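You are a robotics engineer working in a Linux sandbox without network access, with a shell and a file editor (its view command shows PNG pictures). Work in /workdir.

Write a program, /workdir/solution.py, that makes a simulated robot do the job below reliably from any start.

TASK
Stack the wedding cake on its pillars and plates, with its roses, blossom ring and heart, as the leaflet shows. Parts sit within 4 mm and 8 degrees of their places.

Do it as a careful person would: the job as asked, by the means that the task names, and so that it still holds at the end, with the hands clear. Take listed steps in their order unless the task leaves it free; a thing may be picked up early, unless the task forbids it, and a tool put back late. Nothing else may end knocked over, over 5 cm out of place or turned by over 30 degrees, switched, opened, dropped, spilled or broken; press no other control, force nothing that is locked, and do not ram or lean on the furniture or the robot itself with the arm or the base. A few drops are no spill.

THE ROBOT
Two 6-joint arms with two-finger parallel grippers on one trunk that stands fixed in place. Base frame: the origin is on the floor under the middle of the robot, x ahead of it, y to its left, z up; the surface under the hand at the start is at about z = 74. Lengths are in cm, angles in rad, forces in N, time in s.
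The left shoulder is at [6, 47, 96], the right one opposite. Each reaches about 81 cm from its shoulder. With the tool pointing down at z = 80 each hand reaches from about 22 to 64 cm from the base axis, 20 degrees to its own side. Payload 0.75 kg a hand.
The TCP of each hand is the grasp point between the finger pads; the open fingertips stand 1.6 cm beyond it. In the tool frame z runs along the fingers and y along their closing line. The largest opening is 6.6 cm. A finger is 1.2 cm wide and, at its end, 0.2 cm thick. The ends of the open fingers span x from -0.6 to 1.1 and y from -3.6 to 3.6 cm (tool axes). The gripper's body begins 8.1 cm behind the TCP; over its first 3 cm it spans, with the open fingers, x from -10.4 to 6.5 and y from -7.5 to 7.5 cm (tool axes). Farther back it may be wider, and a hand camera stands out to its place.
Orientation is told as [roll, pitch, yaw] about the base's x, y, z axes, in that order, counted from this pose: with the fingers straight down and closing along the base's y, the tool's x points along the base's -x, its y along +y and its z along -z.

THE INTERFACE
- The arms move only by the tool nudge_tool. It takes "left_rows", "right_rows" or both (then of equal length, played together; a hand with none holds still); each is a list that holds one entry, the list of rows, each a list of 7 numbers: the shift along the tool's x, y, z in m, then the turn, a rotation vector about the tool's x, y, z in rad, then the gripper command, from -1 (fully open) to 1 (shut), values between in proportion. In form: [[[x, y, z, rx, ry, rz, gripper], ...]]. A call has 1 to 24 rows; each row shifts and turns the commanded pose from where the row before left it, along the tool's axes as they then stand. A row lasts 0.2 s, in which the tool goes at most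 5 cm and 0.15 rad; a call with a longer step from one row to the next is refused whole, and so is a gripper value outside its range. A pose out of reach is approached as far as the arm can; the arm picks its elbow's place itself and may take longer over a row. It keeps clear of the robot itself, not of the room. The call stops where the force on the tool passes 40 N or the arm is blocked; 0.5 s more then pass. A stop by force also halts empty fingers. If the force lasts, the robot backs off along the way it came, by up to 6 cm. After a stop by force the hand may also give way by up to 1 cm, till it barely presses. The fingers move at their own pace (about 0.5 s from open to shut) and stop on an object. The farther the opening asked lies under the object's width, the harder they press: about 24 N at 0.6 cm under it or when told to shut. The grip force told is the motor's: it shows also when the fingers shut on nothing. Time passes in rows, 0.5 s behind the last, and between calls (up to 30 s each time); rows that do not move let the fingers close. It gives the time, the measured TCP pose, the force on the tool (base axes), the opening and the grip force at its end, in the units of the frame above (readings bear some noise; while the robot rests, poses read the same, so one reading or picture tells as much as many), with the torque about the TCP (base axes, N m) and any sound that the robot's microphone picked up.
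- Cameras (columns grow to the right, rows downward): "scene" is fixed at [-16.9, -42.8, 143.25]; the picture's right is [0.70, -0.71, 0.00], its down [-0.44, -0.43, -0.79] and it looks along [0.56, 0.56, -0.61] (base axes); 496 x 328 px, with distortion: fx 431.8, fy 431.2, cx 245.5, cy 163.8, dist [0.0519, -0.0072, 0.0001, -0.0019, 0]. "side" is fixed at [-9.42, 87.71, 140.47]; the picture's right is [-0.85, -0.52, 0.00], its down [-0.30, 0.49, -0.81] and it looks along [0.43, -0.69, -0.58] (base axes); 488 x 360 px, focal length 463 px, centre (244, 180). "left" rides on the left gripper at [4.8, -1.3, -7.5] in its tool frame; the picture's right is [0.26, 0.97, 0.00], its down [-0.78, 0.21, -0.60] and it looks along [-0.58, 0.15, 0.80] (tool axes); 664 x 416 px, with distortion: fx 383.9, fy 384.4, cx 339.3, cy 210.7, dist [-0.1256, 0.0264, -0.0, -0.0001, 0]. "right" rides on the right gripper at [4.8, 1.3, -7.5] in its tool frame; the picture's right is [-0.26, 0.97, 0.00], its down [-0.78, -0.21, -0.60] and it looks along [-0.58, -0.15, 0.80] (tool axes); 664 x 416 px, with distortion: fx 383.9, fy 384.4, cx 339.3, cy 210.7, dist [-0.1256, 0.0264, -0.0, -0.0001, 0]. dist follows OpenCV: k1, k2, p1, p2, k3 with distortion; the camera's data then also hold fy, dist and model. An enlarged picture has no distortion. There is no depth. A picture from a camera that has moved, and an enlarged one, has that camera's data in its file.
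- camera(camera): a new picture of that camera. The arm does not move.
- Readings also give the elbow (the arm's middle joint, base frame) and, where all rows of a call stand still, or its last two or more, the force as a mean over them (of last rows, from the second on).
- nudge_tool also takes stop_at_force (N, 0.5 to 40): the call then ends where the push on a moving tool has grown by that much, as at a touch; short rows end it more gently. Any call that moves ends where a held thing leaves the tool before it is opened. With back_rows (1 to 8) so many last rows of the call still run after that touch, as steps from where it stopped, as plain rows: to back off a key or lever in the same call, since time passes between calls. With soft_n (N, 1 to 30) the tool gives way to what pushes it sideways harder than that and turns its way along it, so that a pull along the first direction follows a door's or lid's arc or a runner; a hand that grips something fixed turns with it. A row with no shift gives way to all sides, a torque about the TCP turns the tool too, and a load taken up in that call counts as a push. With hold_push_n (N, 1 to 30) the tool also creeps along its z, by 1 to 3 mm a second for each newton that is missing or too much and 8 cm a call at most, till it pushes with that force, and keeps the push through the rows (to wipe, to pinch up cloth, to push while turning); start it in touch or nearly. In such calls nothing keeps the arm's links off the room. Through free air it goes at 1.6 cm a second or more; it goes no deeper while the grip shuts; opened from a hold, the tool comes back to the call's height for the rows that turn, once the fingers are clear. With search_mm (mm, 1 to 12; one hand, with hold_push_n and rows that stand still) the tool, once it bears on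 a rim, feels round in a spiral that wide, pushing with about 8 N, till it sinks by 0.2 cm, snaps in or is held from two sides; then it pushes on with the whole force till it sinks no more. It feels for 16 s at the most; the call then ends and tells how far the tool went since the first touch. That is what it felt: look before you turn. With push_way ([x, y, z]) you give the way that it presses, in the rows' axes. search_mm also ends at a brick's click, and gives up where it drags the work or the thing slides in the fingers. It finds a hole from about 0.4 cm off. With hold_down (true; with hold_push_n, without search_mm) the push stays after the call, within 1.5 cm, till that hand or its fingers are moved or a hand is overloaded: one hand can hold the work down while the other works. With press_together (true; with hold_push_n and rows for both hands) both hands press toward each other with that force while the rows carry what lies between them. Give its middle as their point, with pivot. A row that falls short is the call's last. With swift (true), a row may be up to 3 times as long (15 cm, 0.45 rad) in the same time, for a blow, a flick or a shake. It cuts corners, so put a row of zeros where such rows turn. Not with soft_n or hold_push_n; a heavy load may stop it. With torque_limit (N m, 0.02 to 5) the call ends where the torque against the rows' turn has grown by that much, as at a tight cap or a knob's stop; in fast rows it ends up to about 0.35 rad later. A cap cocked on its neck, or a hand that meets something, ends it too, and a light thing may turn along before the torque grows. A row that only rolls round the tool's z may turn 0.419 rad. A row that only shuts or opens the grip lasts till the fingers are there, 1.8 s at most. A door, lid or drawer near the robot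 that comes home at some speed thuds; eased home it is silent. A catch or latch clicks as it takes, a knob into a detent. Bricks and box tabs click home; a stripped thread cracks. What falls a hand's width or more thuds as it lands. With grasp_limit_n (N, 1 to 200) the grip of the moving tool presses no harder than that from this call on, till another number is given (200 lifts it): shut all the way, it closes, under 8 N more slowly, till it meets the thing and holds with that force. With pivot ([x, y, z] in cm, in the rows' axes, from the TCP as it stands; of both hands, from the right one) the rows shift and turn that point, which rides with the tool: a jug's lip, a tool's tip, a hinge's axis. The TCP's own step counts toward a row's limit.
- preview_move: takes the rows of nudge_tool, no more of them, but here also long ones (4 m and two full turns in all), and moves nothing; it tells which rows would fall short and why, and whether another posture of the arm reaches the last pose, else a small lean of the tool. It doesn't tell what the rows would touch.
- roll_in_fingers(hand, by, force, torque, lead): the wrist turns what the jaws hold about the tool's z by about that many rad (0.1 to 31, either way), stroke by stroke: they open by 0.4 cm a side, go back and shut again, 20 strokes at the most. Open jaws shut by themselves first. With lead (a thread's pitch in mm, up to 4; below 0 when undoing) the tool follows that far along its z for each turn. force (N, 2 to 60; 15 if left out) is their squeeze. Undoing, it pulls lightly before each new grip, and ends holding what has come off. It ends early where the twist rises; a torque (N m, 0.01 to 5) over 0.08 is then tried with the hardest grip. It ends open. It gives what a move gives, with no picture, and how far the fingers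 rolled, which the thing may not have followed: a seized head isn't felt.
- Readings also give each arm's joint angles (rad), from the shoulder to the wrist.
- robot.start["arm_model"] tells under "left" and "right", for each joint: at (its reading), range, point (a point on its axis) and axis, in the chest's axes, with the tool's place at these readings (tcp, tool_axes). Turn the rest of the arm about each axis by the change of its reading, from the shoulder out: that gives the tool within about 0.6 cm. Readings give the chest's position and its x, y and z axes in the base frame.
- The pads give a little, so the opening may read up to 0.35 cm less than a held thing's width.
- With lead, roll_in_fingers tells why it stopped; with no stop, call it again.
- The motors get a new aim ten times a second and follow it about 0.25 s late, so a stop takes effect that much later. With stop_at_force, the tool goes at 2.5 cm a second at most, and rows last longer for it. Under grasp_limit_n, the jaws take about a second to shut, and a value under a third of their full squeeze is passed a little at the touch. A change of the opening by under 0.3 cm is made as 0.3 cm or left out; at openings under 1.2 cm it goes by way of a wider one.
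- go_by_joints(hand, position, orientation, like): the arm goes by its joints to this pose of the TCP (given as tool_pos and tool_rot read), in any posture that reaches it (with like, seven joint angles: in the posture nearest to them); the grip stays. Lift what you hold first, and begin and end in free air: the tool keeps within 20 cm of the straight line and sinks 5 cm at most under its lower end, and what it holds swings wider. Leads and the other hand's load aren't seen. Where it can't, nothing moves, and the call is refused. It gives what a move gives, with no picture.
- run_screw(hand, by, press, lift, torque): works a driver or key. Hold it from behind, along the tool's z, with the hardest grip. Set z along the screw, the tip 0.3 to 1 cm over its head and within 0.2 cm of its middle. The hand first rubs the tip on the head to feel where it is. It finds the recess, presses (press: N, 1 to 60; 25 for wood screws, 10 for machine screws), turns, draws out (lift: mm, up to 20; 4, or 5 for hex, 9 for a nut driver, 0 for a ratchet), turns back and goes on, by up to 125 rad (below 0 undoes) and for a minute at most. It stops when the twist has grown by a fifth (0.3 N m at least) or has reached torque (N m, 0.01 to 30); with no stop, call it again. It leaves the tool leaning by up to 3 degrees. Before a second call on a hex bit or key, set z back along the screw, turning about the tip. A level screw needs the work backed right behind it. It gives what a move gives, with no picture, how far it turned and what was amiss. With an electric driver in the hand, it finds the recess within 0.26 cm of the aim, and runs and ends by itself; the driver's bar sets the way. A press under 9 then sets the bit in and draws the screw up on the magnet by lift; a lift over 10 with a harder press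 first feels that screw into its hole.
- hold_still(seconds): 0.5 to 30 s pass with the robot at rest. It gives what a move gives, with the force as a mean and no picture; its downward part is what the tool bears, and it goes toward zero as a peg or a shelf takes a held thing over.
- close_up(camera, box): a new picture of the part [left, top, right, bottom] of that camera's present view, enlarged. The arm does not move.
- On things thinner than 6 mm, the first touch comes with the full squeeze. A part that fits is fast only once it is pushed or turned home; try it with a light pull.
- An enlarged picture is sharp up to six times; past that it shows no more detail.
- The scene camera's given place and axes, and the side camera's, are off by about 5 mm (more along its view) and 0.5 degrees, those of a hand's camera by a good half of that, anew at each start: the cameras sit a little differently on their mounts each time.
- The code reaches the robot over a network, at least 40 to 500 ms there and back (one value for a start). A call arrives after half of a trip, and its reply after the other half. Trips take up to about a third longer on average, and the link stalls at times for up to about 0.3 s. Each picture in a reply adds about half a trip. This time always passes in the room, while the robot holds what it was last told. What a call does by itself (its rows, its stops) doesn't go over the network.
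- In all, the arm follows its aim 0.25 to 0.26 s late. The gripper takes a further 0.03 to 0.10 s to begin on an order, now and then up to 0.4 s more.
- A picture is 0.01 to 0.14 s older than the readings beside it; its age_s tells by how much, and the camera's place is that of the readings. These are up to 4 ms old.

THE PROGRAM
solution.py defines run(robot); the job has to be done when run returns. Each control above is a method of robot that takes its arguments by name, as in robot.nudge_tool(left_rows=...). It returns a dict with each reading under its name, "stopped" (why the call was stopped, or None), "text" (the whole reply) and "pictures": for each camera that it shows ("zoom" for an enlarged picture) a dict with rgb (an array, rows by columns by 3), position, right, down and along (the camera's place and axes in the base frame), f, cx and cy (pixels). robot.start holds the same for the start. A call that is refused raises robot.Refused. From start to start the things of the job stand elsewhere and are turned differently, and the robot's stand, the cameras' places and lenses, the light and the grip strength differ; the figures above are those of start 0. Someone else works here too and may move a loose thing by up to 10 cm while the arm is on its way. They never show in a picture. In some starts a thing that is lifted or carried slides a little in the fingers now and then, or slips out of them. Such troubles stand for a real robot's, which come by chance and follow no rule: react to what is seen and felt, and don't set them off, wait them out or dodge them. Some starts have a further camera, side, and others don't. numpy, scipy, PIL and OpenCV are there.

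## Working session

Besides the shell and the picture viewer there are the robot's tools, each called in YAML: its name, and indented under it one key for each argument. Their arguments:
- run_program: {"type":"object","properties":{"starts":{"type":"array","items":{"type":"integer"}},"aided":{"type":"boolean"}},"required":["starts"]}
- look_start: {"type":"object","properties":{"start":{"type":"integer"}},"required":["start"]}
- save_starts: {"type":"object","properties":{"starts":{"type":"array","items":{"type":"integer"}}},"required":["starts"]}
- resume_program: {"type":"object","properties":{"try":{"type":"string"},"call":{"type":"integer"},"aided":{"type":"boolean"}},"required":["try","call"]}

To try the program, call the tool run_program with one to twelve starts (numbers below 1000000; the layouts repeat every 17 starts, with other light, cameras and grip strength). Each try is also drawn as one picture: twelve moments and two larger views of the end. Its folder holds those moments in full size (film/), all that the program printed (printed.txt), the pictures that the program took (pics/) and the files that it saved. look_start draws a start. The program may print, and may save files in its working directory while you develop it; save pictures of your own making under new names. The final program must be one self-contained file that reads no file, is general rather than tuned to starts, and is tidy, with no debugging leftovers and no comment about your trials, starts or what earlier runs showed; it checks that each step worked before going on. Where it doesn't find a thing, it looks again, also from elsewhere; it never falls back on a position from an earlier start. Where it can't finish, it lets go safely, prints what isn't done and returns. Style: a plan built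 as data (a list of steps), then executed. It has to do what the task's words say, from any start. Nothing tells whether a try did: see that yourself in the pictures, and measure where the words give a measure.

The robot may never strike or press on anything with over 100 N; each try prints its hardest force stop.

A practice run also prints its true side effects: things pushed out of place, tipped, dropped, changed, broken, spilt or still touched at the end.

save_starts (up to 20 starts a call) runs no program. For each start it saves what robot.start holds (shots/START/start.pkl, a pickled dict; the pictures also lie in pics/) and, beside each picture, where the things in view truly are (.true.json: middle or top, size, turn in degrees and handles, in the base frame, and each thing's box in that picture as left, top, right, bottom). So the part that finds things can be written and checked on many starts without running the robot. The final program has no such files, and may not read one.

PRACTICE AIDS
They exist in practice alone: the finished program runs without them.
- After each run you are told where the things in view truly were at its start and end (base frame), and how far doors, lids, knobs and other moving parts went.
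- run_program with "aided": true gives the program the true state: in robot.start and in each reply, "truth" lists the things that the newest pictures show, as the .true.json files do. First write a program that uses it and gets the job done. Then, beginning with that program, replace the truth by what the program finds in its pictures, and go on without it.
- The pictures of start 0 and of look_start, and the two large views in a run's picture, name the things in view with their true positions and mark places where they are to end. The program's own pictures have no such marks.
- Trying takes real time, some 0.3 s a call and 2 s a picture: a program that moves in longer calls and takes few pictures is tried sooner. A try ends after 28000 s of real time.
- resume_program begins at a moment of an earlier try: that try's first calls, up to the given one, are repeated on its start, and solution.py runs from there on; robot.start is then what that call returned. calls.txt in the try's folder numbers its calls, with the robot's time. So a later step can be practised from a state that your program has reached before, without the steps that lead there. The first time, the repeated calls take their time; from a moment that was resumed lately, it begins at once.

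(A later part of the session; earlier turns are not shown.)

```bash
cd /workdir; cat src/c_shapes.py src/d_vision.py
```

```text
# ---------------------------------------------------------------- the parts, the room and the grippers

STEM = 1.14
PLATE_FEET, PLATE_FACE = 0.77, 1.06
HEIGHT = {"long": 6.2, "short": 4.6, "large": 3.4, "small": 3.4, "pink": 3.1, "red": 3.6, "ring": 1.05, "heart": 5.05,
          "bottom": 8.3, "middle": 6.4, "top": 5.8}
ICING = {"bottom": 6.51, "middle": 4.58, "top": 3.9}
CUPS, CUP_RIM = circle(7.23, 4), 7.7
PEGS = {"bottom": circle(5.25, 4, np.pi / 4), "middle": circle(3.85, 4, np.pi / 4)}
TRAY_HALF, TRAY_CUP_RIM = np.array([12.5, 13.0]), 0.8 + 1.2
TRAY_CUPS = {"left": np.array([[-8.3, -10.1], [-2.7, -10.1], [-2.7, -4.9]]),
             "right": np.array([[-8.3, 10.1], [-2.7, 10.1], [-2.7, 4.9], [-8.3, 4.9]])}
TRAY_PEGS = {hand: np.array([[x, -SIDE[hand] * y] for x in (2.5, 7.5) for y in (4.9, 10.1)]) for hand in HANDS}
LEAFLET_HALF = 21.2


def square(half):
    return oblong(-half, half, -half, half)


def peg(at, z, paint):
    return lathe([(0.42, z), (0.42, z + 0.65), (0.31, z + 0.94)], paint, at, 16, creases=[0])


def tier(kind, radius, base, ribbon, extras=(), marks=()):
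    top, count = ICING[kind], int(24 + 2 * radius)
    icing = [(radius, ribbon), (radius, top - 0.5), (radius - 0.04, top - 0.3), (radius - 0.15, top - 0.15),
             (radius - 0.3, top - 0.04), (radius - 0.5, top)]
    return Shape([lathe([(0.79, top), (0.79, HEIGHT[kind])], "green"),
                  lathe(icing, "white", count=count, weight=0.15, creases=[], step=0.6),
                  lathe([(radius + 0.25, base), (radius + 0.25, ribbon)], "pink", count=count, weight=0.3, step=0.6),
                  *(peg(at, top, "gold") for at in PEGS.get(kind, ())), *extras],
                 [mark(circle(0.38, 16), HEIGHT[kind], 1, "green"), *marks])


def pillar(length):
    return Shape([lathe([(0.99, 0), (0.99, 0.27)], "white", creases=[0]),
                  lathe([(0.99, length - 0.27), (0.99, length)], "white", creases=[1]),
                  lathe([(0.87, 0.27), (0.87, length - 0.27)], "white", creases=[], weight=0.5)],
                 [mark(circle(0.58, 16), 0, -1, "white"), mark(circle(0.58, 16), length, 1, "white")])


def plate(radius, feet):
    post = [ring_at(square(half), z) for half, z in ((0.71, PLATE_FACE), (0.71, 2.97), (0.51, 3.4))]
    return Shape([lathe([(radius, PLATE_FEET), (radius, PLATE_FACE)], "white", count=48, weight=0.3, step=0.5),
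                  Solid(post, "white"),
                  *(lathe([(0.19, 0), (0.42, 0.29), (0.42, PLATE_FEET)], "white", at, 16, creases=[]) for at in feet)])


def stem(paint):
    return lathe([(0.1, 0), (0.2, 0.32), (0.2, STEM)], paint, count=12, creases=[], weight=2, step=0.1)


def rose(paint, bloom):
    return Shape([stem("green"), lathe([(0.66, STEM), (0.66, STEM + 0.3)], "green", creases=[0]),
                  lathe(bloom, paint, creases=[], weight=0.2)])


def heart():
    angles = np.linspace(-0.75, 2.6, 12)
    x, z = np.vstack([[0, 1.5], np.c_[0.95 + 1.15 * np.cos(angles), 3.9 + 1.15 * np.sin(angles)]]).T
    lobes = []
    for side in (1, -1):
        lobe = Solid([np.c_[side * x, np.full(len(x), side * y), z] for y in (0.29, -0.29)], "gold", weight=0.6)
        lobe.edges = lobe.edges[side * lobe.edges[:, 0] > 0.1]
        lobes.append(lobe)
    return Shape([stem("gold"), lathe([(0.67, STEM), (0.67, STEM + 0.23)], "gold", creases=[]), *lobes])


def tray(hand):
    x, y = TRAY_HALF
    return Shape([block(-x, x, -y, y, 0, 0.8, "purple", step=0.7, creases=[1], weight=0.5),
                  *(lathe([(0.67, 0.8), (0.67, TRAY_CUP_RIM)], "purple", at, 12, weight=0) for at in TRAY_CUPS[hand]),
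                  *(lathe([(0.42, 0.8), (0.42, 1.74)], "purple", at, 8, weight=0) for at in TRAY_PEGS[hand])])


def finger(side):
    """One finger in the tool frame, with the jaws shut."""
    def mirrored(*rings):
        return (np.array(rings) * [1, side, 1])[:, ::side]

    root = ring_at(np.array([[-2.18, 0.55], [1.53, 0.55], [1.89, 2.6], [-2.28, 2.6]]), -3.9)
    blade = Solid(mirrored(root, ring_at(oblong(-0.19, 0.81, 0.01, 0.14), 1.6)), "dark", step=0.15)
    blade.edges[:, 12] = 0
    blade.edges = blade.edges[blade.edges[:, 2] > -2.2]
    x, z = (circle(1.2, 12) + [1.45, -5.15]).T
    knuckle = mirrored(*(np.c_[x, np.full(12, y), z] for y in (2.65, 0.74)))
    heel = mirrored(ring_at(oblong(-3.0, 1.6, 0.8, 2.8), -8.1), ring_at(oblong(-2.3, 1.6, 0.55, 2.7), -3.9))
    return Shape([blade, Solid(knuckle, "dark", weight=0), Solid(heel, "dark", weight=0)])


def blocks(*sizes):
    """A shape that only takes up room and hides things."""
    return Shape([block(*size, "dark", weight=0, step=100) for size in sizes])


TIER_HOLE = mark(square(0.74), 0, -1, "white", 3)
SHAPES = {
    "bottom": tier("bottom", 8.8, 1.0, 2.02,
                   [lathe([(11.2, 0), (11.2, 1.0)], "gold", count=48, weight=0.3, step=0.8),
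                    *(lathe([(0.67, ICING["bottom"]), (0.67, CUP_RIM)], "green", at) for at in CUPS)],
                   [mark(circle(0.39, 16) + at, CUP_RIM, 1, "green") for at in CUPS]),
    "middle": tier("middle", 5.97, 0, 1.09, marks=[TIER_HOLE]),
    "top": tier("top", 3.9, 0, 1.0, marks=[TIER_HOLE]),
    "long": pillar(HEIGHT["long"]),
    "short": pillar(HEIGHT["short"]),
    "large": plate(7.18, PEGS["bottom"]),
    "small": plate(5.15, PEGS["middle"]),
    "pink": rose("pink", [(0.68, 1.34), (1.09, 1.9), (1.33, 2.69), (0.7, 3.0)]),
    "red": rose("red", [(0.79, 1.34), (1.35, 2.07), (1.58, 2.98), (0.85, 3.5)]),
    "ring": Shape([lathe([(1.88, 0), (1.88, HEIGHT["ring"])], "green", count=24, creases=[0])],
                  [mark(circle(0.91, 20), 0, -1, "green"), mark(circle(0.91, 20), HEIGHT["ring"], 1, "green")]),
    "heart": heart(),
    "left tray": tray("left"),
    "right tray": tray("right"),
    "leaflet": Shape([Solid([ring_at(oblong(x, x + 0.3, -LEAFLET_HALF, LEAFLET_HALF), z)
                             for x, z in ((0, 0.1), (15.25, 26.5))], "white", step=1.0)]),
    "finger+": finger(1),
    "finger-": finger(-1),
    "hand": blocks((-2.2, 2.2, -7.5, 7.5, -10.5, -7.5), (-3.4, 3.4, -3, 3, -22, -8.5),
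                   (-10.4, -3.4, -2.3, 2.3, -13, -9.3), (2.2, 6.5, -2.3, 2.3, -9.5, -7.3)),
    "link": blocks((-3.2, 3.2, -3.2, 3.2, -3, 33)),
    "stand": blocks((-25, 17.8, -58, 58, 70, 83), (-1, 13, 40, 54, 83, 99), (-1, 13, -54, -40, 83, 99)),
}

# ---------------------------------------------------------------- pictures and model fitting

def ramp(value, zero, one):
    return np.clip((value - zero) / (one - zero), 0, 1)


def hue_and_tint(colours):
    """Hue in degrees (red 0, blue 90) and its strength, with the camera's tone curve undone."""
    light = np.log((colours + np.float32(14)) / (np.float32(272) - colours))
    redness, blueness = light[..., 0] - light[..., 1], light[..., 2] - light[..., 1]
    return np.degrees(np.arctan2(blueness, redness)), np.hypot(redness, blueness)


def paint_match(colours, paints):
    """How well each row of colours suits that row's paint, from 0 to 1."""
    hue, tint = hue_and_tint(colours)
    middle, width, least, most = PAINT_RANGES[paints].T.reshape(4, -1, *[1] * (hue.ndim - 1))
    return ramp(abs(hue - middle), width + 10, width) * ramp(tint, least / 2 - 0.01, least) * ramp(tint, 2 * most, most)


def edge_scale(brightness):
    """The step in brightness that counts as full contrast."""
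    return (brightness + 25) * (300 - brightness) / 210


def spread(shift, turn):
    """The information matrix of a pose known to within these shifts and turns."""
    return np.diag(np.r_[np.broadcast_to(shift, 3), np.broadcast_to(turn, 3)] ** -2.0)


class Thing:
    """A body and what is believed about its pose; a held one's pose is in the holder's tool frame."""

    def __init__(self, kind, pose, holder=None):
        self.kind, self.shape, self.pose, self.holder = kind, SHAPES[kind], pose, holder
        self.expect(spread(0.1, 0.02))
        self.score = self.seen = 0.0
        self.covariance = np.eye(6)

    def expect(self, info, pose=None):
        self.mean, self.info = self.pose if pose is None else pose, info
        return self

    def error(self):
        return twist_between(self.mean, self.pose)

    def update(self, step):
        self.pose = twisted(self.pose, step)

    @property
    def place(self):
        return self.pose[:3, 3]

    @property
    def middle(self):
        return carry(self.pose, self.shape.centre)


class Slack:
    """The small error of an arm's calibration in one posture."""

    def __init__(self, shift=0.12, turn=0.003):
        self.twist, self.info = np.zeros(6), spread(shift, turn)

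    def error(self):
        return self.twist

    def update(self, step):
        self.twist = self.twist + step


@dataclass
class Posture:
    """An arm's state while a picture was taken."""
    calibration: Calibration
    q: np.ndarray
    opening: float
    slack: Slack

    def tool(self):
        return twisted(self.calibration.tool(self.q), self.slack.twist)


@dataclass
class Outline:
    """Points on the visible edges of a thing in one picture."""
    points: np.ndarray
    pixels: np.ndarray
    normals: np.ndarray
    scale: np.ndarray
    paints: np.ndarray
    weights: np.ndarray


def fingers_of(hand, opening):
    return [Thing("finger+", frame([0, opening / 2, 0]), hand), Thing("finger-", frame([0, -opening / 2, 0]), hand)]


def sample(image, pixels):
    pixels = pixels.astype(np.float32)
    flat = pixels.reshape(len(pixels), -1, 2)
    values = cv2.remap(image, flat, None, cv2.INTER_LINEAR, borderMode=cv2.BORDER_REPLICATE)
    return np.float32(values).reshape(pixels.shape[:-1] + image.shape[2:])


class View:
    """An undistorted picture of a hand's camera."""

    def __init__(self, hand, picture, postures, balance):
        self.hand, self.postures, self.balance = hand, postures, balance
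        soft = cv2.GaussianBlur(picture["rgb"].astype(np.float32), (0, 0), 0.8)
        self.image = cv2.convertScaleAbs(soft * np.float32(balance / np.min(balance)))
        self.focal, self.centre = picture["f"], np.array([picture["cx"], picture["cy"]]) - 0.5
        self.size = np.array(self.image.shape[1::-1])
        self.grippers = [finger for name, posture in postures.items() for finger in fingers_of(name, posture.opening)]
        self.grippers.append(Thing("hand", frame(), OTHER[hand]))
        self.refresh()

    def refresh(self):
        self.tools = {hand: posture.tool() for hand, posture in self.postures.items()}
        self.camera = self.tools[self.hand] @ self.postures[self.hand].calibration.mount()
        self.eye = self.camera[:3, 3]

    def pose_of(self, thing):
        return self.tools[thing.holder] @ thing.pose if thing.holder else thing.pose

    def project(self, points):
        local = (points - self.eye) @ self.camera[:3, :3]
        return local[..., :2] / local[..., 2:].clip(0.5) * self.focal + self.centre, local[..., 2]

    def rays(self, pixels):
        flat = (np.asarray(pixels, float) - self.centre) / self.focal
        return unit(np.concatenate([flat, np.ones_like(flat[..., :1])], -1) @ self.camera[:3, :3].T)

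    def inside(self, pixels, depth, border=3):
        return (depth > 2) & (pixels > border).all(-1) & (pixels < self.size - 1 - border).all(-1)

    def hidden(self, points, scene, subject=None):
        hidden = np.zeros(len(points), bool)
        bodies = [*self.grippers, *scene]
        poses = np.array([self.pose_of(body) for body in bodies])
        towards = np.array([carry(pose, body.shape.centre) for pose, body in zip(poses, bodies)]) - self.eye
        along = unit(points - self.eye) @ towards.T
        radii = np.array([body.shape.radius for body in bodies]) + 0.1
        for index in np.flatnonzero(((towards ** 2).sum(1) - along.clip(0) ** 2 < radii ** 2).any(0)):
            body, back, rest = bodies[index], inverse(poses[index]), np.flatnonzero(~hidden)
            margin = 0.08 if index < len(self.grippers) and body is not subject else -0.025
            hidden[rest] = body.shape.hides(carry(back, self.eye), carry(back, points[rest]), margin)
        return hidden

    def open_pixels(self, things, shrink):
        """A mask, smaller than the picture, of where it looks down and shows no gripper and none of these things."""
        width, rows = self.size // 6
        pixels = (np.dstack(np.meshgrid(np.arange(width), np.arange(rows))) + 0.5) * self.size / [width, rows] - 0.5
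        rays = self.rays(pixels.reshape(-1, 2))
        free = (rays[:, 2] < -0.3) & ~self.hidden(self.eye + 25 * rays, [Thing("stand", frame())])
        mask = cv2.resize(cv2.erode(np.float32(free).reshape(rows, width), np.ones((2, 2))), tuple(self.size // shrink))
        for thing in things:
            for solid in thing.shape.solids:
                corners, depth = self.project(carry(self.pose_of(thing), solid.rings.reshape(-1, 3)))
                if depth.max() > 2:
                    hull = cv2.convexHull(np.int32(np.round(corners / shrink)))
                    cv2.fillConvexPoly(mask, hull, 0)
                    cv2.polylines(mask, [hull], True, 0, 2)
        return mask

    def outline(self, thing, scene=()):
        pose, edges = self.pose_of(thing), thing.shape.edges
        gaze = carry(inverse(pose), self.eye) - edges[:, :3]
        one, two = (gaze * edges[:, 6:9]).sum(1) > 0, (gaze * edges[:, 9:12]).sum(1) > 0
        edges = edges[(one != two) | (one & (edges[:, 12] > 0))]
        points = carry(pose, edges[:, :3])
        pixels, depth = self.project(points)
        keep = np.flatnonzero(self.inside(pixels, depth))
        if len(keep):
            known = any(thing is body for body in [*self.grippers, *scene])
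            keep = keep[~self.hidden(points[keep], scene if known else [*scene, thing], thing)]
        edges, points, pixels, scale = edges[keep], points[keep], pixels[keep], self.focal / depth[keep]
        along = (self.project(points + 0.01 * edges[:, 3:6] @ pose[:3, :3].T)[0] - pixels) / 0.01
        outward = self.project(points + 0.01 * (edges[:, 6:9] + edges[:, 9:12]) @ pose[:3, :3].T)[0] - pixels
        normals = unit(along[:, ::-1] * [1, -1])
        normals *= np.where((normals * outward).sum(1) < 0, -1, 1)[:, None]
        weights = edges[:, 14] * (np.linalg.norm(along, axis=1) / scale).clip(0, 1)
        return Outline(points, pixels, normals, scale, edges[:, 13].astype(int), weights)

    def seek(self, line, reach, shift=0.0):
        """For each outline point: how far out the likeliest edge lies, in pixels, and how clear it is."""
        reach = np.maximum(reach * line.scale, 2.2)
        half = int(min(reach.max(), 40)) + 5
        steps = np.arange(-half, half + 1)
        across = line.normals[:, None, None] * steps[:, None, None]
        beside = (line.normals[:, ::-1] * [1, -1])[:, None, None] * np.array([-1.0, 0, 1])[:, None]
        strip = sample(self.image, (line.pixels + shift)[:, None, None] + across + beside)
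        profile = strip.mean(2)
        rise = np.zeros(profile.shape[:2])
        rise[:, 1:-1] = np.linalg.norm(profile[:, 2:] - profile[:, :-2], axis=-1)
        drift = np.linalg.norm(strip[:, :, 2] - strip[:, :, 0], axis=-1)
        contrast = rise / edge_scale(ndimage.uniform_filter1d(profile.mean(-1), 5, axis=1))
        clear = contrast ** 2 / (contrast ** 2 + 0.05 ** 2) * rise ** 2 / (rise ** 2 + 2 * drift ** 2 + 1e-6)
        clear *= 0.15 + 0.85 * paint_match(np.roll(profile, 2, 1), line.paints)
        peak = (rise > np.roll(rise, 1, 1)) & (rise >= np.roll(rise, -1, 1)) & (abs(steps) <= reach[:, None] + 1)
        merit = peak * clear * contrast ** 0.3 * np.exp(-(steps / reach[:, None]) ** 2)
        rows, best = np.arange(len(reach)), merit.argmax(1).clip(1, 2 * half - 1)
        before, at, after = (rise[rows, best + k] for k in (-1, 0, 1))
        fine = (0.5 * (before - after) / np.minimum(before - 2 * at + after, -1e-6)).clip(-0.5, 0.5)
        offset = steps[best] + fine + (line.normals * shift).sum(1)
        return offset, clear[rows, best] * peak[rows, best]

    def slide(self, line, reach):
        """The shift in pixels, within the reach in cm, that best lays an outline on the picture's edges."""
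        scale = np.median(line.scale)
        shrink = max(1.0, scale / 22)
        span = int(np.ceil(reach * scale / shrink))
        spots = line.pixels / shrink
        corner = np.floor(spots.min(0)) - span - 4
        width, height = (np.ceil(spots.max(0)) + span + 5 - corner).astype(int)
        soft = cv2.GaussianBlur(self.image, (0, 0), 0.4 * shrink) if shrink > 1.3 else self.image
        patch = sample(soft, (np.dstack(np.meshgrid(np.arange(width), np.arange(height))) + corner) * shrink)
        edges = edge_maps(patch)
        paints = {paint: 0.15 + 0.85 * paint_match(patch[None], np.array([paint]))[0] for paint in set(line.paints)}
        bins = np.round(np.arctan2(line.normals[:, 1], line.normals[:, 0]) / np.pi * 8).astype(int) % 8
        first = np.round(spots - corner).astype(int) - span
        inner = np.round(spots - corner - 2 * line.normals).astype(int) - span
        size = 2 * span + 1
        total = np.zeros((size, size), np.float32)
        for (x, y), (u, v), slot, paint, weight in zip(first, inner, bins, line.paints, line.weights):
            total += weight * edges[slot][y:y + size, x:x + size] * paints[paint][v:v + size, u:u + size]
        shifts = np.dstack(np.meshgrid(np.arange(size), np.arange(size))) - span
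        total *= 1 - 0.15 * (shifts ** 2).sum(-1) / span ** 2
        return shifts.reshape(-1, 2)[total.argmax()] * shrink


def edge_maps(image):
    """How clear an edge there is at each pixel, for eight directions."""
    level = edge_scale(cv2.blur(image.mean(-1), (5, 5)))
    gx, gy = (cv2.Sobel(image, cv2.CV_32F, *order, scale=0.25) / level[..., None] for order in ((1, 0), (0, 1)))
    xx, xy, yy = (gx * gx).sum(-1), (gx * gy).sum(-1), (gy * gy).sum(-1)
    maps = []
    for angle in np.arange(8) * np.pi / 8:
        c, s = np.float32(np.cos(angle)), np.float32(np.sin(angle))
        power = (c * c * xx + 2 * c * s * xy + s * s * yy).clip(0)
        maps.append(power / (power + 0.08 ** 2) * (power / (xx + yy + 1e-9)) ** 3)
    return maps


def fit(views, things, scene=(), loose=(), reach=(0.3, 0.2, 0.12, 0.08), slide=0.0, steady=False, calibrate=False):
    """Moves the loose things, and the views unless they are steady, till the things' edges match the pictures.

    Sets each thing's score (the share of its visible outline that was found) and covariance.
    """
    postures = [view.postures[hand] for view in views for hand in HANDS
                if hand == view.hand or any(thing.holder == hand for thing in things)]
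    blocks = list(loose) + ([] if steady else [posture.slack for posture in postures])
    blocks = list(dict.fromkeys(blocks + [posture.calibration for posture in postures if calibrate]))
    ends = np.cumsum([0] + [len(item.info) for item in blocks])
    columns = {item: np.arange(ends[k], ends[k + 1]) for k, item in enumerate(blocks)}
    prior = np.zeros((ends[-1], ends[-1]))
    for item in blocks:
        prior[np.ix_(columns[item], columns[item])] = item.info
    scene = list(dict.fromkeys([*scene, *things]))
    for stage, distance in enumerate(reach):
        terms = []
        for view in views:
            fingers = [part for part in view.grippers if calibrate and part.holder == view.hand]
            for thing in [*things, *fingers]:
                line = view.outline(thing, scene)
                if len(line.weights) < 4:
                    continue
                sliding = slide and stage == 0 and line.weights.sum() > 1.5
                offset, clear = view.seek(line, distance, view.slide(line, slide) if sliding else 0.0)
                terms.append((thing, line, offset, clear, *derivatives(view, thing, line, columns)))
        bias = np.concatenate([item.error() for item in blocks]) if blocks else np.zeros(0)
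        step = np.zeros(ends[-1])
        for tolerance in (slide + distance if stage == 0 else distance) * np.array([1.0, 0.6, 0.4, 0.3]):
            normal, pull = prior.copy(), -prior @ bias
            for thing, line, offset, clear, index, slope in terms:
                miss = (offset - slope @ step[index]) / np.maximum(tolerance * line.scale, 0.7)
                weight = line.weights * clear / (1 + miss ** 2) ** 2 / 0.4 / (0.4 ** 2 + (0.012 * line.scale) ** 2)
                normal[np.ix_(index, index)] += slope.T @ (slope * weight[:, None])
                pull[index] += slope.T @ (weight * offset)
            step = np.linalg.solve(normal, pull)
        for item in blocks:
            item.update(step[columns[item]])
        for view in views if not steady else ():
            view.refresh()
    covariance = np.linalg.inv(normal)
    for thing in things:
        found = thing.seen = 0.0
        for subject, line, offset, clear, index, slope in terms:
            if subject is thing:
                miss = (offset - slope @ step[index]) / np.maximum(0.05 * line.scale, 1.1)
                found += (line.weights * clear * np.exp(-0.5 * miss ** 2)).sum()
                thing.seen += line.weights.sum()
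        thing.score = found / (thing.seen + 0.5)
        if thing in columns:
            thing.covariance = covariance[np.ix_(columns[thing], columns[thing])]


def derivatives(view, thing, line, columns):
    """Which unknowns move an outline across itself in the picture, and by how many pixels each."""
    flat = (line.pixels - view.centre) / view.focal
    push = (np.c_[line.normals, -(line.normals * flat).sum(1)] * line.scale[:, None]) @ view.camera[:3, :3].T
    parts = {}

    def lever(origin):
        return np.c_[push, cross(line.points - origin, push)]

    def add(item, slope):
        if item in columns:
            parts[item] = parts.get(item, 0) + slope

    own = lever(view.pose_of(thing)[:3, 3])
    add(thing, own @ np.kron(np.eye(2), view.tools[thing.holder][:3, :3]) if thing.holder else own)
    for hand, sign in [(view.hand, -1)] + ([(thing.holder, 1)] if thing.holder else []):
        posture, slope = view.postures[hand], sign * lever(view.tools[hand][:3, 3])
        add(posture.slack, slope)
        if posture.calibration in columns:
            joints, seat = posture.calibration.sensitivity(posture.q)
            add(posture.calibration, slope @ (joints + seat if sign < 0 else joints))
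    if not parts:
        return np.zeros(0, int), np.zeros((len(push), 0))
    return np.concatenate([columns[item] for item in parts]), np.hstack(list(parts.values()))
```

```bash
cd /workdir; cat src/e_room.py src/f_arm.py
```

```text
# ---------------------------------------------------------------- clearance, routes and viewpoints

def skin(solid, step):
    """Points all over a solid that is lofted between two four-cornered rings."""
    def shares(one, two):
        return np.linspace(0, 1, int(np.ceil(np.linalg.norm(two - one, axis=-1).max() / step)) + 1)

    low, high = solid.rings
    points = []
    for share in shares(low, high):
        a, b, c, d = low + share * (high - low)
        u, v = shares(a, b)[:, None, None], shares(a, d)[:, None]
        sheet = (1 - v) * (a + u * (b - a)) + v * (d + u * (c - d))
        points += [sheet.reshape(-1, 3)] if share in (0, 1) else [sheet[0], sheet[-1], sheet[1:-1, 0], sheet[1:-1, -1]]
    return np.vstack(points)


def gripper_skin():
    """Rows of: a point of the shut gripper, how it moves with the opening, and the room that it wants."""
    blade, knuckle, heel = SHAPES["finger+"].solids
    finger_points = np.vstack([skin(blade, 0.7), knuckle.rings[:, ::2].reshape(-1, 3), skin(heel, 1.7)])
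    body = np.vstack([skin(solid, 2.3) for solid in SHAPES["hand"].solids])
    points = np.vstack([finger_points, finger_points * [1, -1, 1], body])
    travel = np.r_[np.full(len(finger_points), 0.5), np.full(len(finger_points), -0.5), np.zeros(len(body))]
    return np.c_[points, travel, 0.5 * ramp(points[:, 2], 0, -9)]


GRIPPER_SKIN = gripper_skin()
FAR = 2.5


def arm_points(hand, tools):
    """The elbow and the wrist for these tool poses."""
    q = np.nan_to_num(joints_for(hand, tools))
    elbow = SHOULDER[hand] + about(2, -SIDE[hand] * q[..., 0]) @ about(1, q[..., 1]) @ UPPER_ARM
    return elbow, tools[..., :3, 3] - WRIST_TO_TCP * tools[..., :3, 2]


def gripper_bodies(tool, opening):
    return [(SHAPES["hand"], tool), *((finger.shape, tool @ finger.pose) for finger in fingers_of(None, opening))]


def arm_bodies(hand, tool, opening):
    elbow, wrist = arm_points(hand, tool)
    return [*gripper_bodies(tool, opening), (SHAPES["link"], pointing(elbow, wrist - elbow)),
            (SHAPES["link"], pointing(SHOULDER[hand], elbow - SHOULDER[hand]))]


class Room:
    """The table, the robot's stand and some bodies, each given as a shape and its pose."""

    def __init__(self, bodies):
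        self.bodies = []
        for shape, pose in [(SHAPES["stand"], frame()), *bodies]:
            corners = carry(pose, shape.corners)
            self.bodies.append((shape, inverse(pose), corners.min(0), corners.max(0)))

    def gaps(self, points, far=FAR):
        x, y, z = columns = np.ascontiguousarray(points.reshape(-1, 3).T, np.float32)
        gaps = np.minimum(z - TABLE, far)
        least, most = columns.min(1) - far, columns.max(1) + far
        for shape, back, low, high in self.bodies:
            if (low < most).all() and (high > least).all():
                low, high = np.float32(low - far), np.float32(high + far)
                near = np.flatnonzero((z < high[2]) & (z > low[2]) & (x > low[0]) & (x < high[0])
                                      & (y > low[1]) & (y < high[1]))
                if len(near):
                    gaps[near] = np.minimum(gaps[near], shape.distance(carry(back, columns[:, near].T), far))
        return gaps.reshape(points.shape[:-1])

    def clearance(self, hand, tools, opening, load=None):
        """The room to spare around an arm, and what it holds, at each of these tool poses."""
        points = GRIPPER_SKIN[:, :3] + np.outer(GRIPPER_SKIN[:, 3], [0, opening, 0])
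        spare = (self.gaps(carry(tools, points), FAR + 0.5) - GRIPPER_SKIN[:, 4]).min(-1)
        elbow, wrist = arm_points(hand, tools)
        forearm = wrist[..., None, :] + np.linspace(0, 1, 7)[:, None] * (elbow - wrist)[..., None, :]
        spare = np.minimum(spare, self.gaps(forearm, FAR + 4).min(-1) - 4)
        if load is not None:
            spare = np.minimum(spare, self.gaps(carry(tools @ load.pose, load.shape.skin)).min(-1))
        return spare

    def in_sight(self, eyes, points):
        """Whether each point can be seen from each eye."""
        towards = eyes[:, None] - points
        reach = np.minimum(0.35 * np.arange(1, 17) ** 1.45, np.linalg.norm(towards, axis=-1, keepdims=True) - 3)
        return self.gaps(points[:, None] + unit(towards)[..., None, :] * reach[..., None], 0.1).min(-1) > 0


def awkwardness(q):
    """Zero for an easy posture, growing toward the joints' limits and the arm's singular postures."""
    spare = np.minimum(q - JOINT_LOW, JOINT_HIGH - q).min(-1)
    spare = np.minimum.reduce([spare - 0.08, q[..., 2] - 0.5, q[..., 4] - 0.22])
    return np.where(spare > 0, ramp(spare, 0.35, 0) ** 2, np.inf)


def first_fit(costs, test, batch=24, most=720):
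    """The index with the least cost after adding test(indices), which is slow and never below zero."""
    order = np.argsort(costs)[:min(most, np.isfinite(costs).sum())]
    best, least = None, np.inf
    for start in range(0, len(order), batch):
        some = order[start:start + batch]
        if costs[some[0]] >= least:
            break
        total = costs[some] + test(some)
        if total.min() < least:
            best, least = some[total.argmin()], total.min()
    return best, least


def gazes(arm, target, distances, elevations, rolls=(0.0, 0.7, -0.7, np.pi), aims=(0.3, 0.6), headings=24):
    """Tool poses from which the hand's camera looks at the target."""
    heading, distance, elevation, roll, aim = (grid.ravel() for grid in np.meshgrid(
        np.arange(headings) * 2 * np.pi / headings, distances, np.radians(elevations), rolls, aims))
    sight = tool_turn(heading, np.pi / 2 - elevation, roll)
    turn = sight @ about(1, aim)
    tools = frame(target - sight[:, :, 2] * distance[:, None] - turn @ arm.calibration.mount()[:3, 3], turn)
    return tools[np.isfinite(awkwardness(arm.calibration.joints(tools)))]


def sight_lines(arm, tools, points):
    """For each tool pose and point, the direction toward it over the distance; zero where the camera misses it."""
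    cameras = tools @ arm.calibration.mount()
    local = carry(inverse(cameras), points)
    u, v = (local[..., k] / local[..., 2].clip(1e-3) for k in (0, 1))
    column, row = (np.round((flat + 1) * 20).astype(int).clip(0, 40) for flat in (u, v))
    towards = points - cameras[:, None, :3, 3]
    return towards / (towards ** 2).sum(-1, keepdims=True) * arm.field_of_view()[row, column][..., None]


def insight(lines):
    """What sight lines tell about where their points are, as information matrices."""
    return (lines ** 2).sum(-1)[..., None, None] * np.eye(3) - lines[..., :, None] * lines[..., None, :]


def best_gaze(arm, room, screens, tools, points, known, travel=0.03):
    """The tool pose, free in the room, that past the screens adds most to what is known of the points; and that."""
    def gain(lines):
        squares = (np.swapaxes(lines, 0, 1) @ axes) ** 2
        grown = sizes[:, None] + squares.sum(-1, keepdims=True)
        return np.log((grown / sizes[:, None]).prod(-1) * (1 - (squares / grown).sum(-1))).mean(0)

    def test(some):
        open_lines = lines[some] * screens.in_sight(carry(tools[some], eye[None])[:, 0], points)[..., None]
        spare = room.clearance(arm.hand, tools[some], arm.opening)
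        return np.where(spare > 1.8, gains[some] - gain(open_lines), np.inf)

    eye, q = arm.calibration.mount()[:3, 3], arm.calibration.joints(tools)
    (sizes, axes), lines = np.linalg.eigh(known), sight_lines(arm, tools, points)
    gains = gain(lines)
    effort = travel * (abs(q - arm.q) * [3, 3, 2, 1, 1, 1]).max(1) + 0.1 * awkwardness(q)
    best, _ = first_fit(effort - gains, test)
    if best is None:
        return None, 0.0
    return tools[best], insight(lines[best] * screens.in_sight(carry(tools[best], eye)[None], points)[0][:, None])


def leg(arm, start, end, straight):
    """Closely spaced joint readings from one posture to another, by the joints or along a line."""
    one, two = arm.calibration.tool(start), arm.calibration.tool(end)
    twist = twist_between(one, two)
    count = int(max(np.linalg.norm(twist[:3]) / 1.5, abs(end - start).max() / 0.06)) + 1
    shares = np.arange(1, count + 1)[:, None] / count
    if not straight:
        return start + shares * (end - start)
    path = np.array([arm.calibration.joints(twisted(one, share * twist)) for share in shares[:-1]] + [end])
    smooth = abs(np.diff(np.vstack([start, path]), axis=0)).max() < 0.25
    return path if smooth and np.isfinite(awkwardness(path[:-1])).all() else None


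def paced(path, speed):
    """Every so many readings of a path, starting and ending gently."""
    count = int(np.ceil(len(path) / speed)) + 2
    steps = np.minimum(np.arange(1, count + 1), np.arange(count, 0, -1)).clip(None, 2.5)
    marks = np.cumsum(steps) / steps.sum() * len(path) - 1
    return np.array([np.interp(marks, np.arange(len(path)), angles) for angles in path.T]).T


def find_route(arm, room, goal):
    """A clear way to these joint readings, as a list of readings, or None. What is held stays level if it can."""
    def raised(tool):
        inward = unit((SHOULDER[arm.hand] - tool[:3, 3]) * [1, 1, 0])
        vias = [arm.calibration.joints(shifted(tool, up * UP + back * inward))
                for up, back in ((3, 0), (7, 0), (6, 5), (13, 0), (12, 8), (20, 4), (20, 14), (3, 12), (28, 10))]
        return [via for via in vias if np.isfinite(awkwardness(via))]

    def passable(one, two, straight):
        key = (one.tobytes(), two.tobytes(), straight)
        if key not in tried:
            path = tried[key] = leg(arm, one, two, straight)
            if path is not None:
                tools = np.array([arm.calibration.tool(q) for q in path])
                away = np.linalg.norm(tools[:, None, :3, 3] - ends[:, :3, 3], axis=-1)
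                wanted = (at_ends - 0.15 + 0.25 * (away - 1).clip(0)).min(1).clip(None, 1.7)
                if (room.clearance(arm.hand, tools, arm.opening, arm.held) < wanted).any():
                    tried[key] = None
        return tried[key]

    ends = np.array([arm.tool(), arm.calibration.tool(goal)])
    at_ends, tried = room.clearance(arm.hand, ends, arm.opening, arm.held), {}
    ways = [[arm.q, *first, *between, *last, goal] for first in [[]] + [[via] for via in raised(ends[0])]
            for last in [[]] + [[via] for via in raised(ends[1])] for between in ([], [arm.rest()])]
    ways.sort(key=lambda way: (abs(np.diff(way, axis=0)) * [3, 3, 2, 1, 1, 1]).max(1).sum() + 0.05 * len(way))
    for straight in (True, False) if arm.held else (False,):
        for way in ways:
            if all(passable(one, two, straight) is not None for one, two in zip(way, way[1:])):
                return np.vstack([passable(one, two, straight) for one, two in zip(way, way[1:])])
    return None


# ---------------------------------------------------------------- an arm

class Trouble(Exception):
    """A step did not go as planned."""


def white_balance(rgb):
    colours = cv2.blur(rgb, (5, 5)).reshape(-1, 3).astype(float)
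    colours = colours[colours.max(1) < 245]
    white = colours[colours.min(1) >= np.percentile(colours.min(1), 92)].mean(0)
    return white.mean() / white


class Arm:
    """Moves an arm by its joint readings, making up for the play that friction leaves in the joints."""

    def __init__(self, robot, hand):
        self.robot, self.hand = robot, hand
        self.lens = robot.start["pictures"][hand]
        self.calibration = Calibration(hand, inverse(read_pose(robot.start, hand)) @ camera_pose(self.lens))
        self.other = self.balance = None
        self.grip, self.held = -1.0, None
        self.read(robot.start)
        self.command, self.slack = self.q, Slack()

    def read(self, reply):
        self.q = joints_for(self.hand, read_pose(reply, self.hand))
        self.opening = reply[self.hand + "_gripper_width"]

    def tool(self):
        return self.calibration.tool(self.q)

    def rest(self):
        return np.array([-0.15, -0.2, 1.75, 0.0, 1.35, 0.0])

    def posture(self):
        return Posture(self.calibration, self.q, self.opening, self.slack)

    def field_of_view(self):
        """Which directions the camera sees past the fingers, on a grid of slopes from -1 to 1."""
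        u, v = np.meshgrid(*[np.linspace(-1, 1, 41)] * 2)
        mount = self.calibration.mount()
        points = carry(mount, 20 * np.c_[u.ravel(), v.ravel(), np.ones(u.size)])
        free = (abs(u) < 0.88) & (abs(v) < 0.55)
        for finger in fingers_of(self.hand, self.opening):
            back = inverse(finger.pose)
            free &= ~finger.shape.hides(carry(back, mount[:3, 3]), carry(back, points), 0.3).reshape(u.shape)
        return free

    def play(self, q):
        """How far each joint trails its command while it moves."""
        load = abs(self.calibration.loads(q).sum(1))
        return np.radians([0.15, 0.45 + 0.07 * load[1], 0.4, 0.03, 0.18, 0.22])

    def rows_between(self, one, two):
        move = inverse(one) @ two
        turn = Rotation.from_matrix(move[:3, :3]).as_rotvec()
        count = int(max(np.linalg.norm(move[:3, 3]) / 4.8, np.linalg.norm(turn) / 0.145)) + 1
        return [[*(Rotation.from_rotvec(-turn * k / count).apply(move[:3, 3]) / count / 100), *(turn / count), self.grip]
                for k in range(count)]

    def send(self, rows, **options):
        rows = np.array(rows, float).tolist()
        for start in range(0, len(rows), 24):
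            reply = self.robot.nudge_tool(**{self.hand + "_rows": [rows[start:start + 24]]}, **options)
            self.read(reply)
            self.other.read(reply)
            if reply["stopped"]:
                break
        return reply["stopped"]

    def follow(self, path, eagerness=0.85, rests=0):
        """Passes through these joint readings, a row each. Returns why it was stopped, or None."""
        rows, previous, lag = [], self.q, np.clip(self.command - self.q, -self.play(self.q), self.play(self.q))
        pose = chain(self.hand, previous + lag)[0]
        for q in path:
            moving = abs(q - previous) > 0.0006
            lag = lag + moving * eagerness * (np.sign(q - previous) * self.play(q) - lag)
            previous, before, pose = q, pose, chain(self.hand, q + lag)[0]
            rows += self.rows_between(before, pose)
        stopped = self.send(rows + [[0] * 6 + [self.grip]] * rests)
        self.command, self.slack = self.q if stopped else previous + lag, Slack()
        return stopped

    def set_opening(self, opening, force=200):
        self.grip = float(np.clip(1 - 2 * opening / WIDE_OPEN, -1, 1))
        return self.send([[0] * 6 + [self.grip]], grasp_limit_n=force)

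    def frame_around(self, centre, radius):
        """The box of the camera's picture that holds this ball."""
        height, width = self.lens["rgb"].shape[:2]
        local = carry(inverse(self.tool() @ self.calibration.mount()), centre)
        flat = local[:2] / max(local[2], 1.0)
        bend = 1 + self.lens["dist"][0] * (flat @ flat) + self.lens["dist"][1] * (flat @ flat) ** 2
        share = np.clip(2 * radius * self.lens["f"] / max(local[2], 1.0) / height, 0.2, 1)
        half = share * np.array([width, height]) / 2
        middle = np.clip(flat * bend * self.lens["f"] + [self.lens["cx"], self.lens["cy"]], half, [width, height] - half)
        return np.round(np.r_[middle - half, middle + half]).astype(int).tolist()
```

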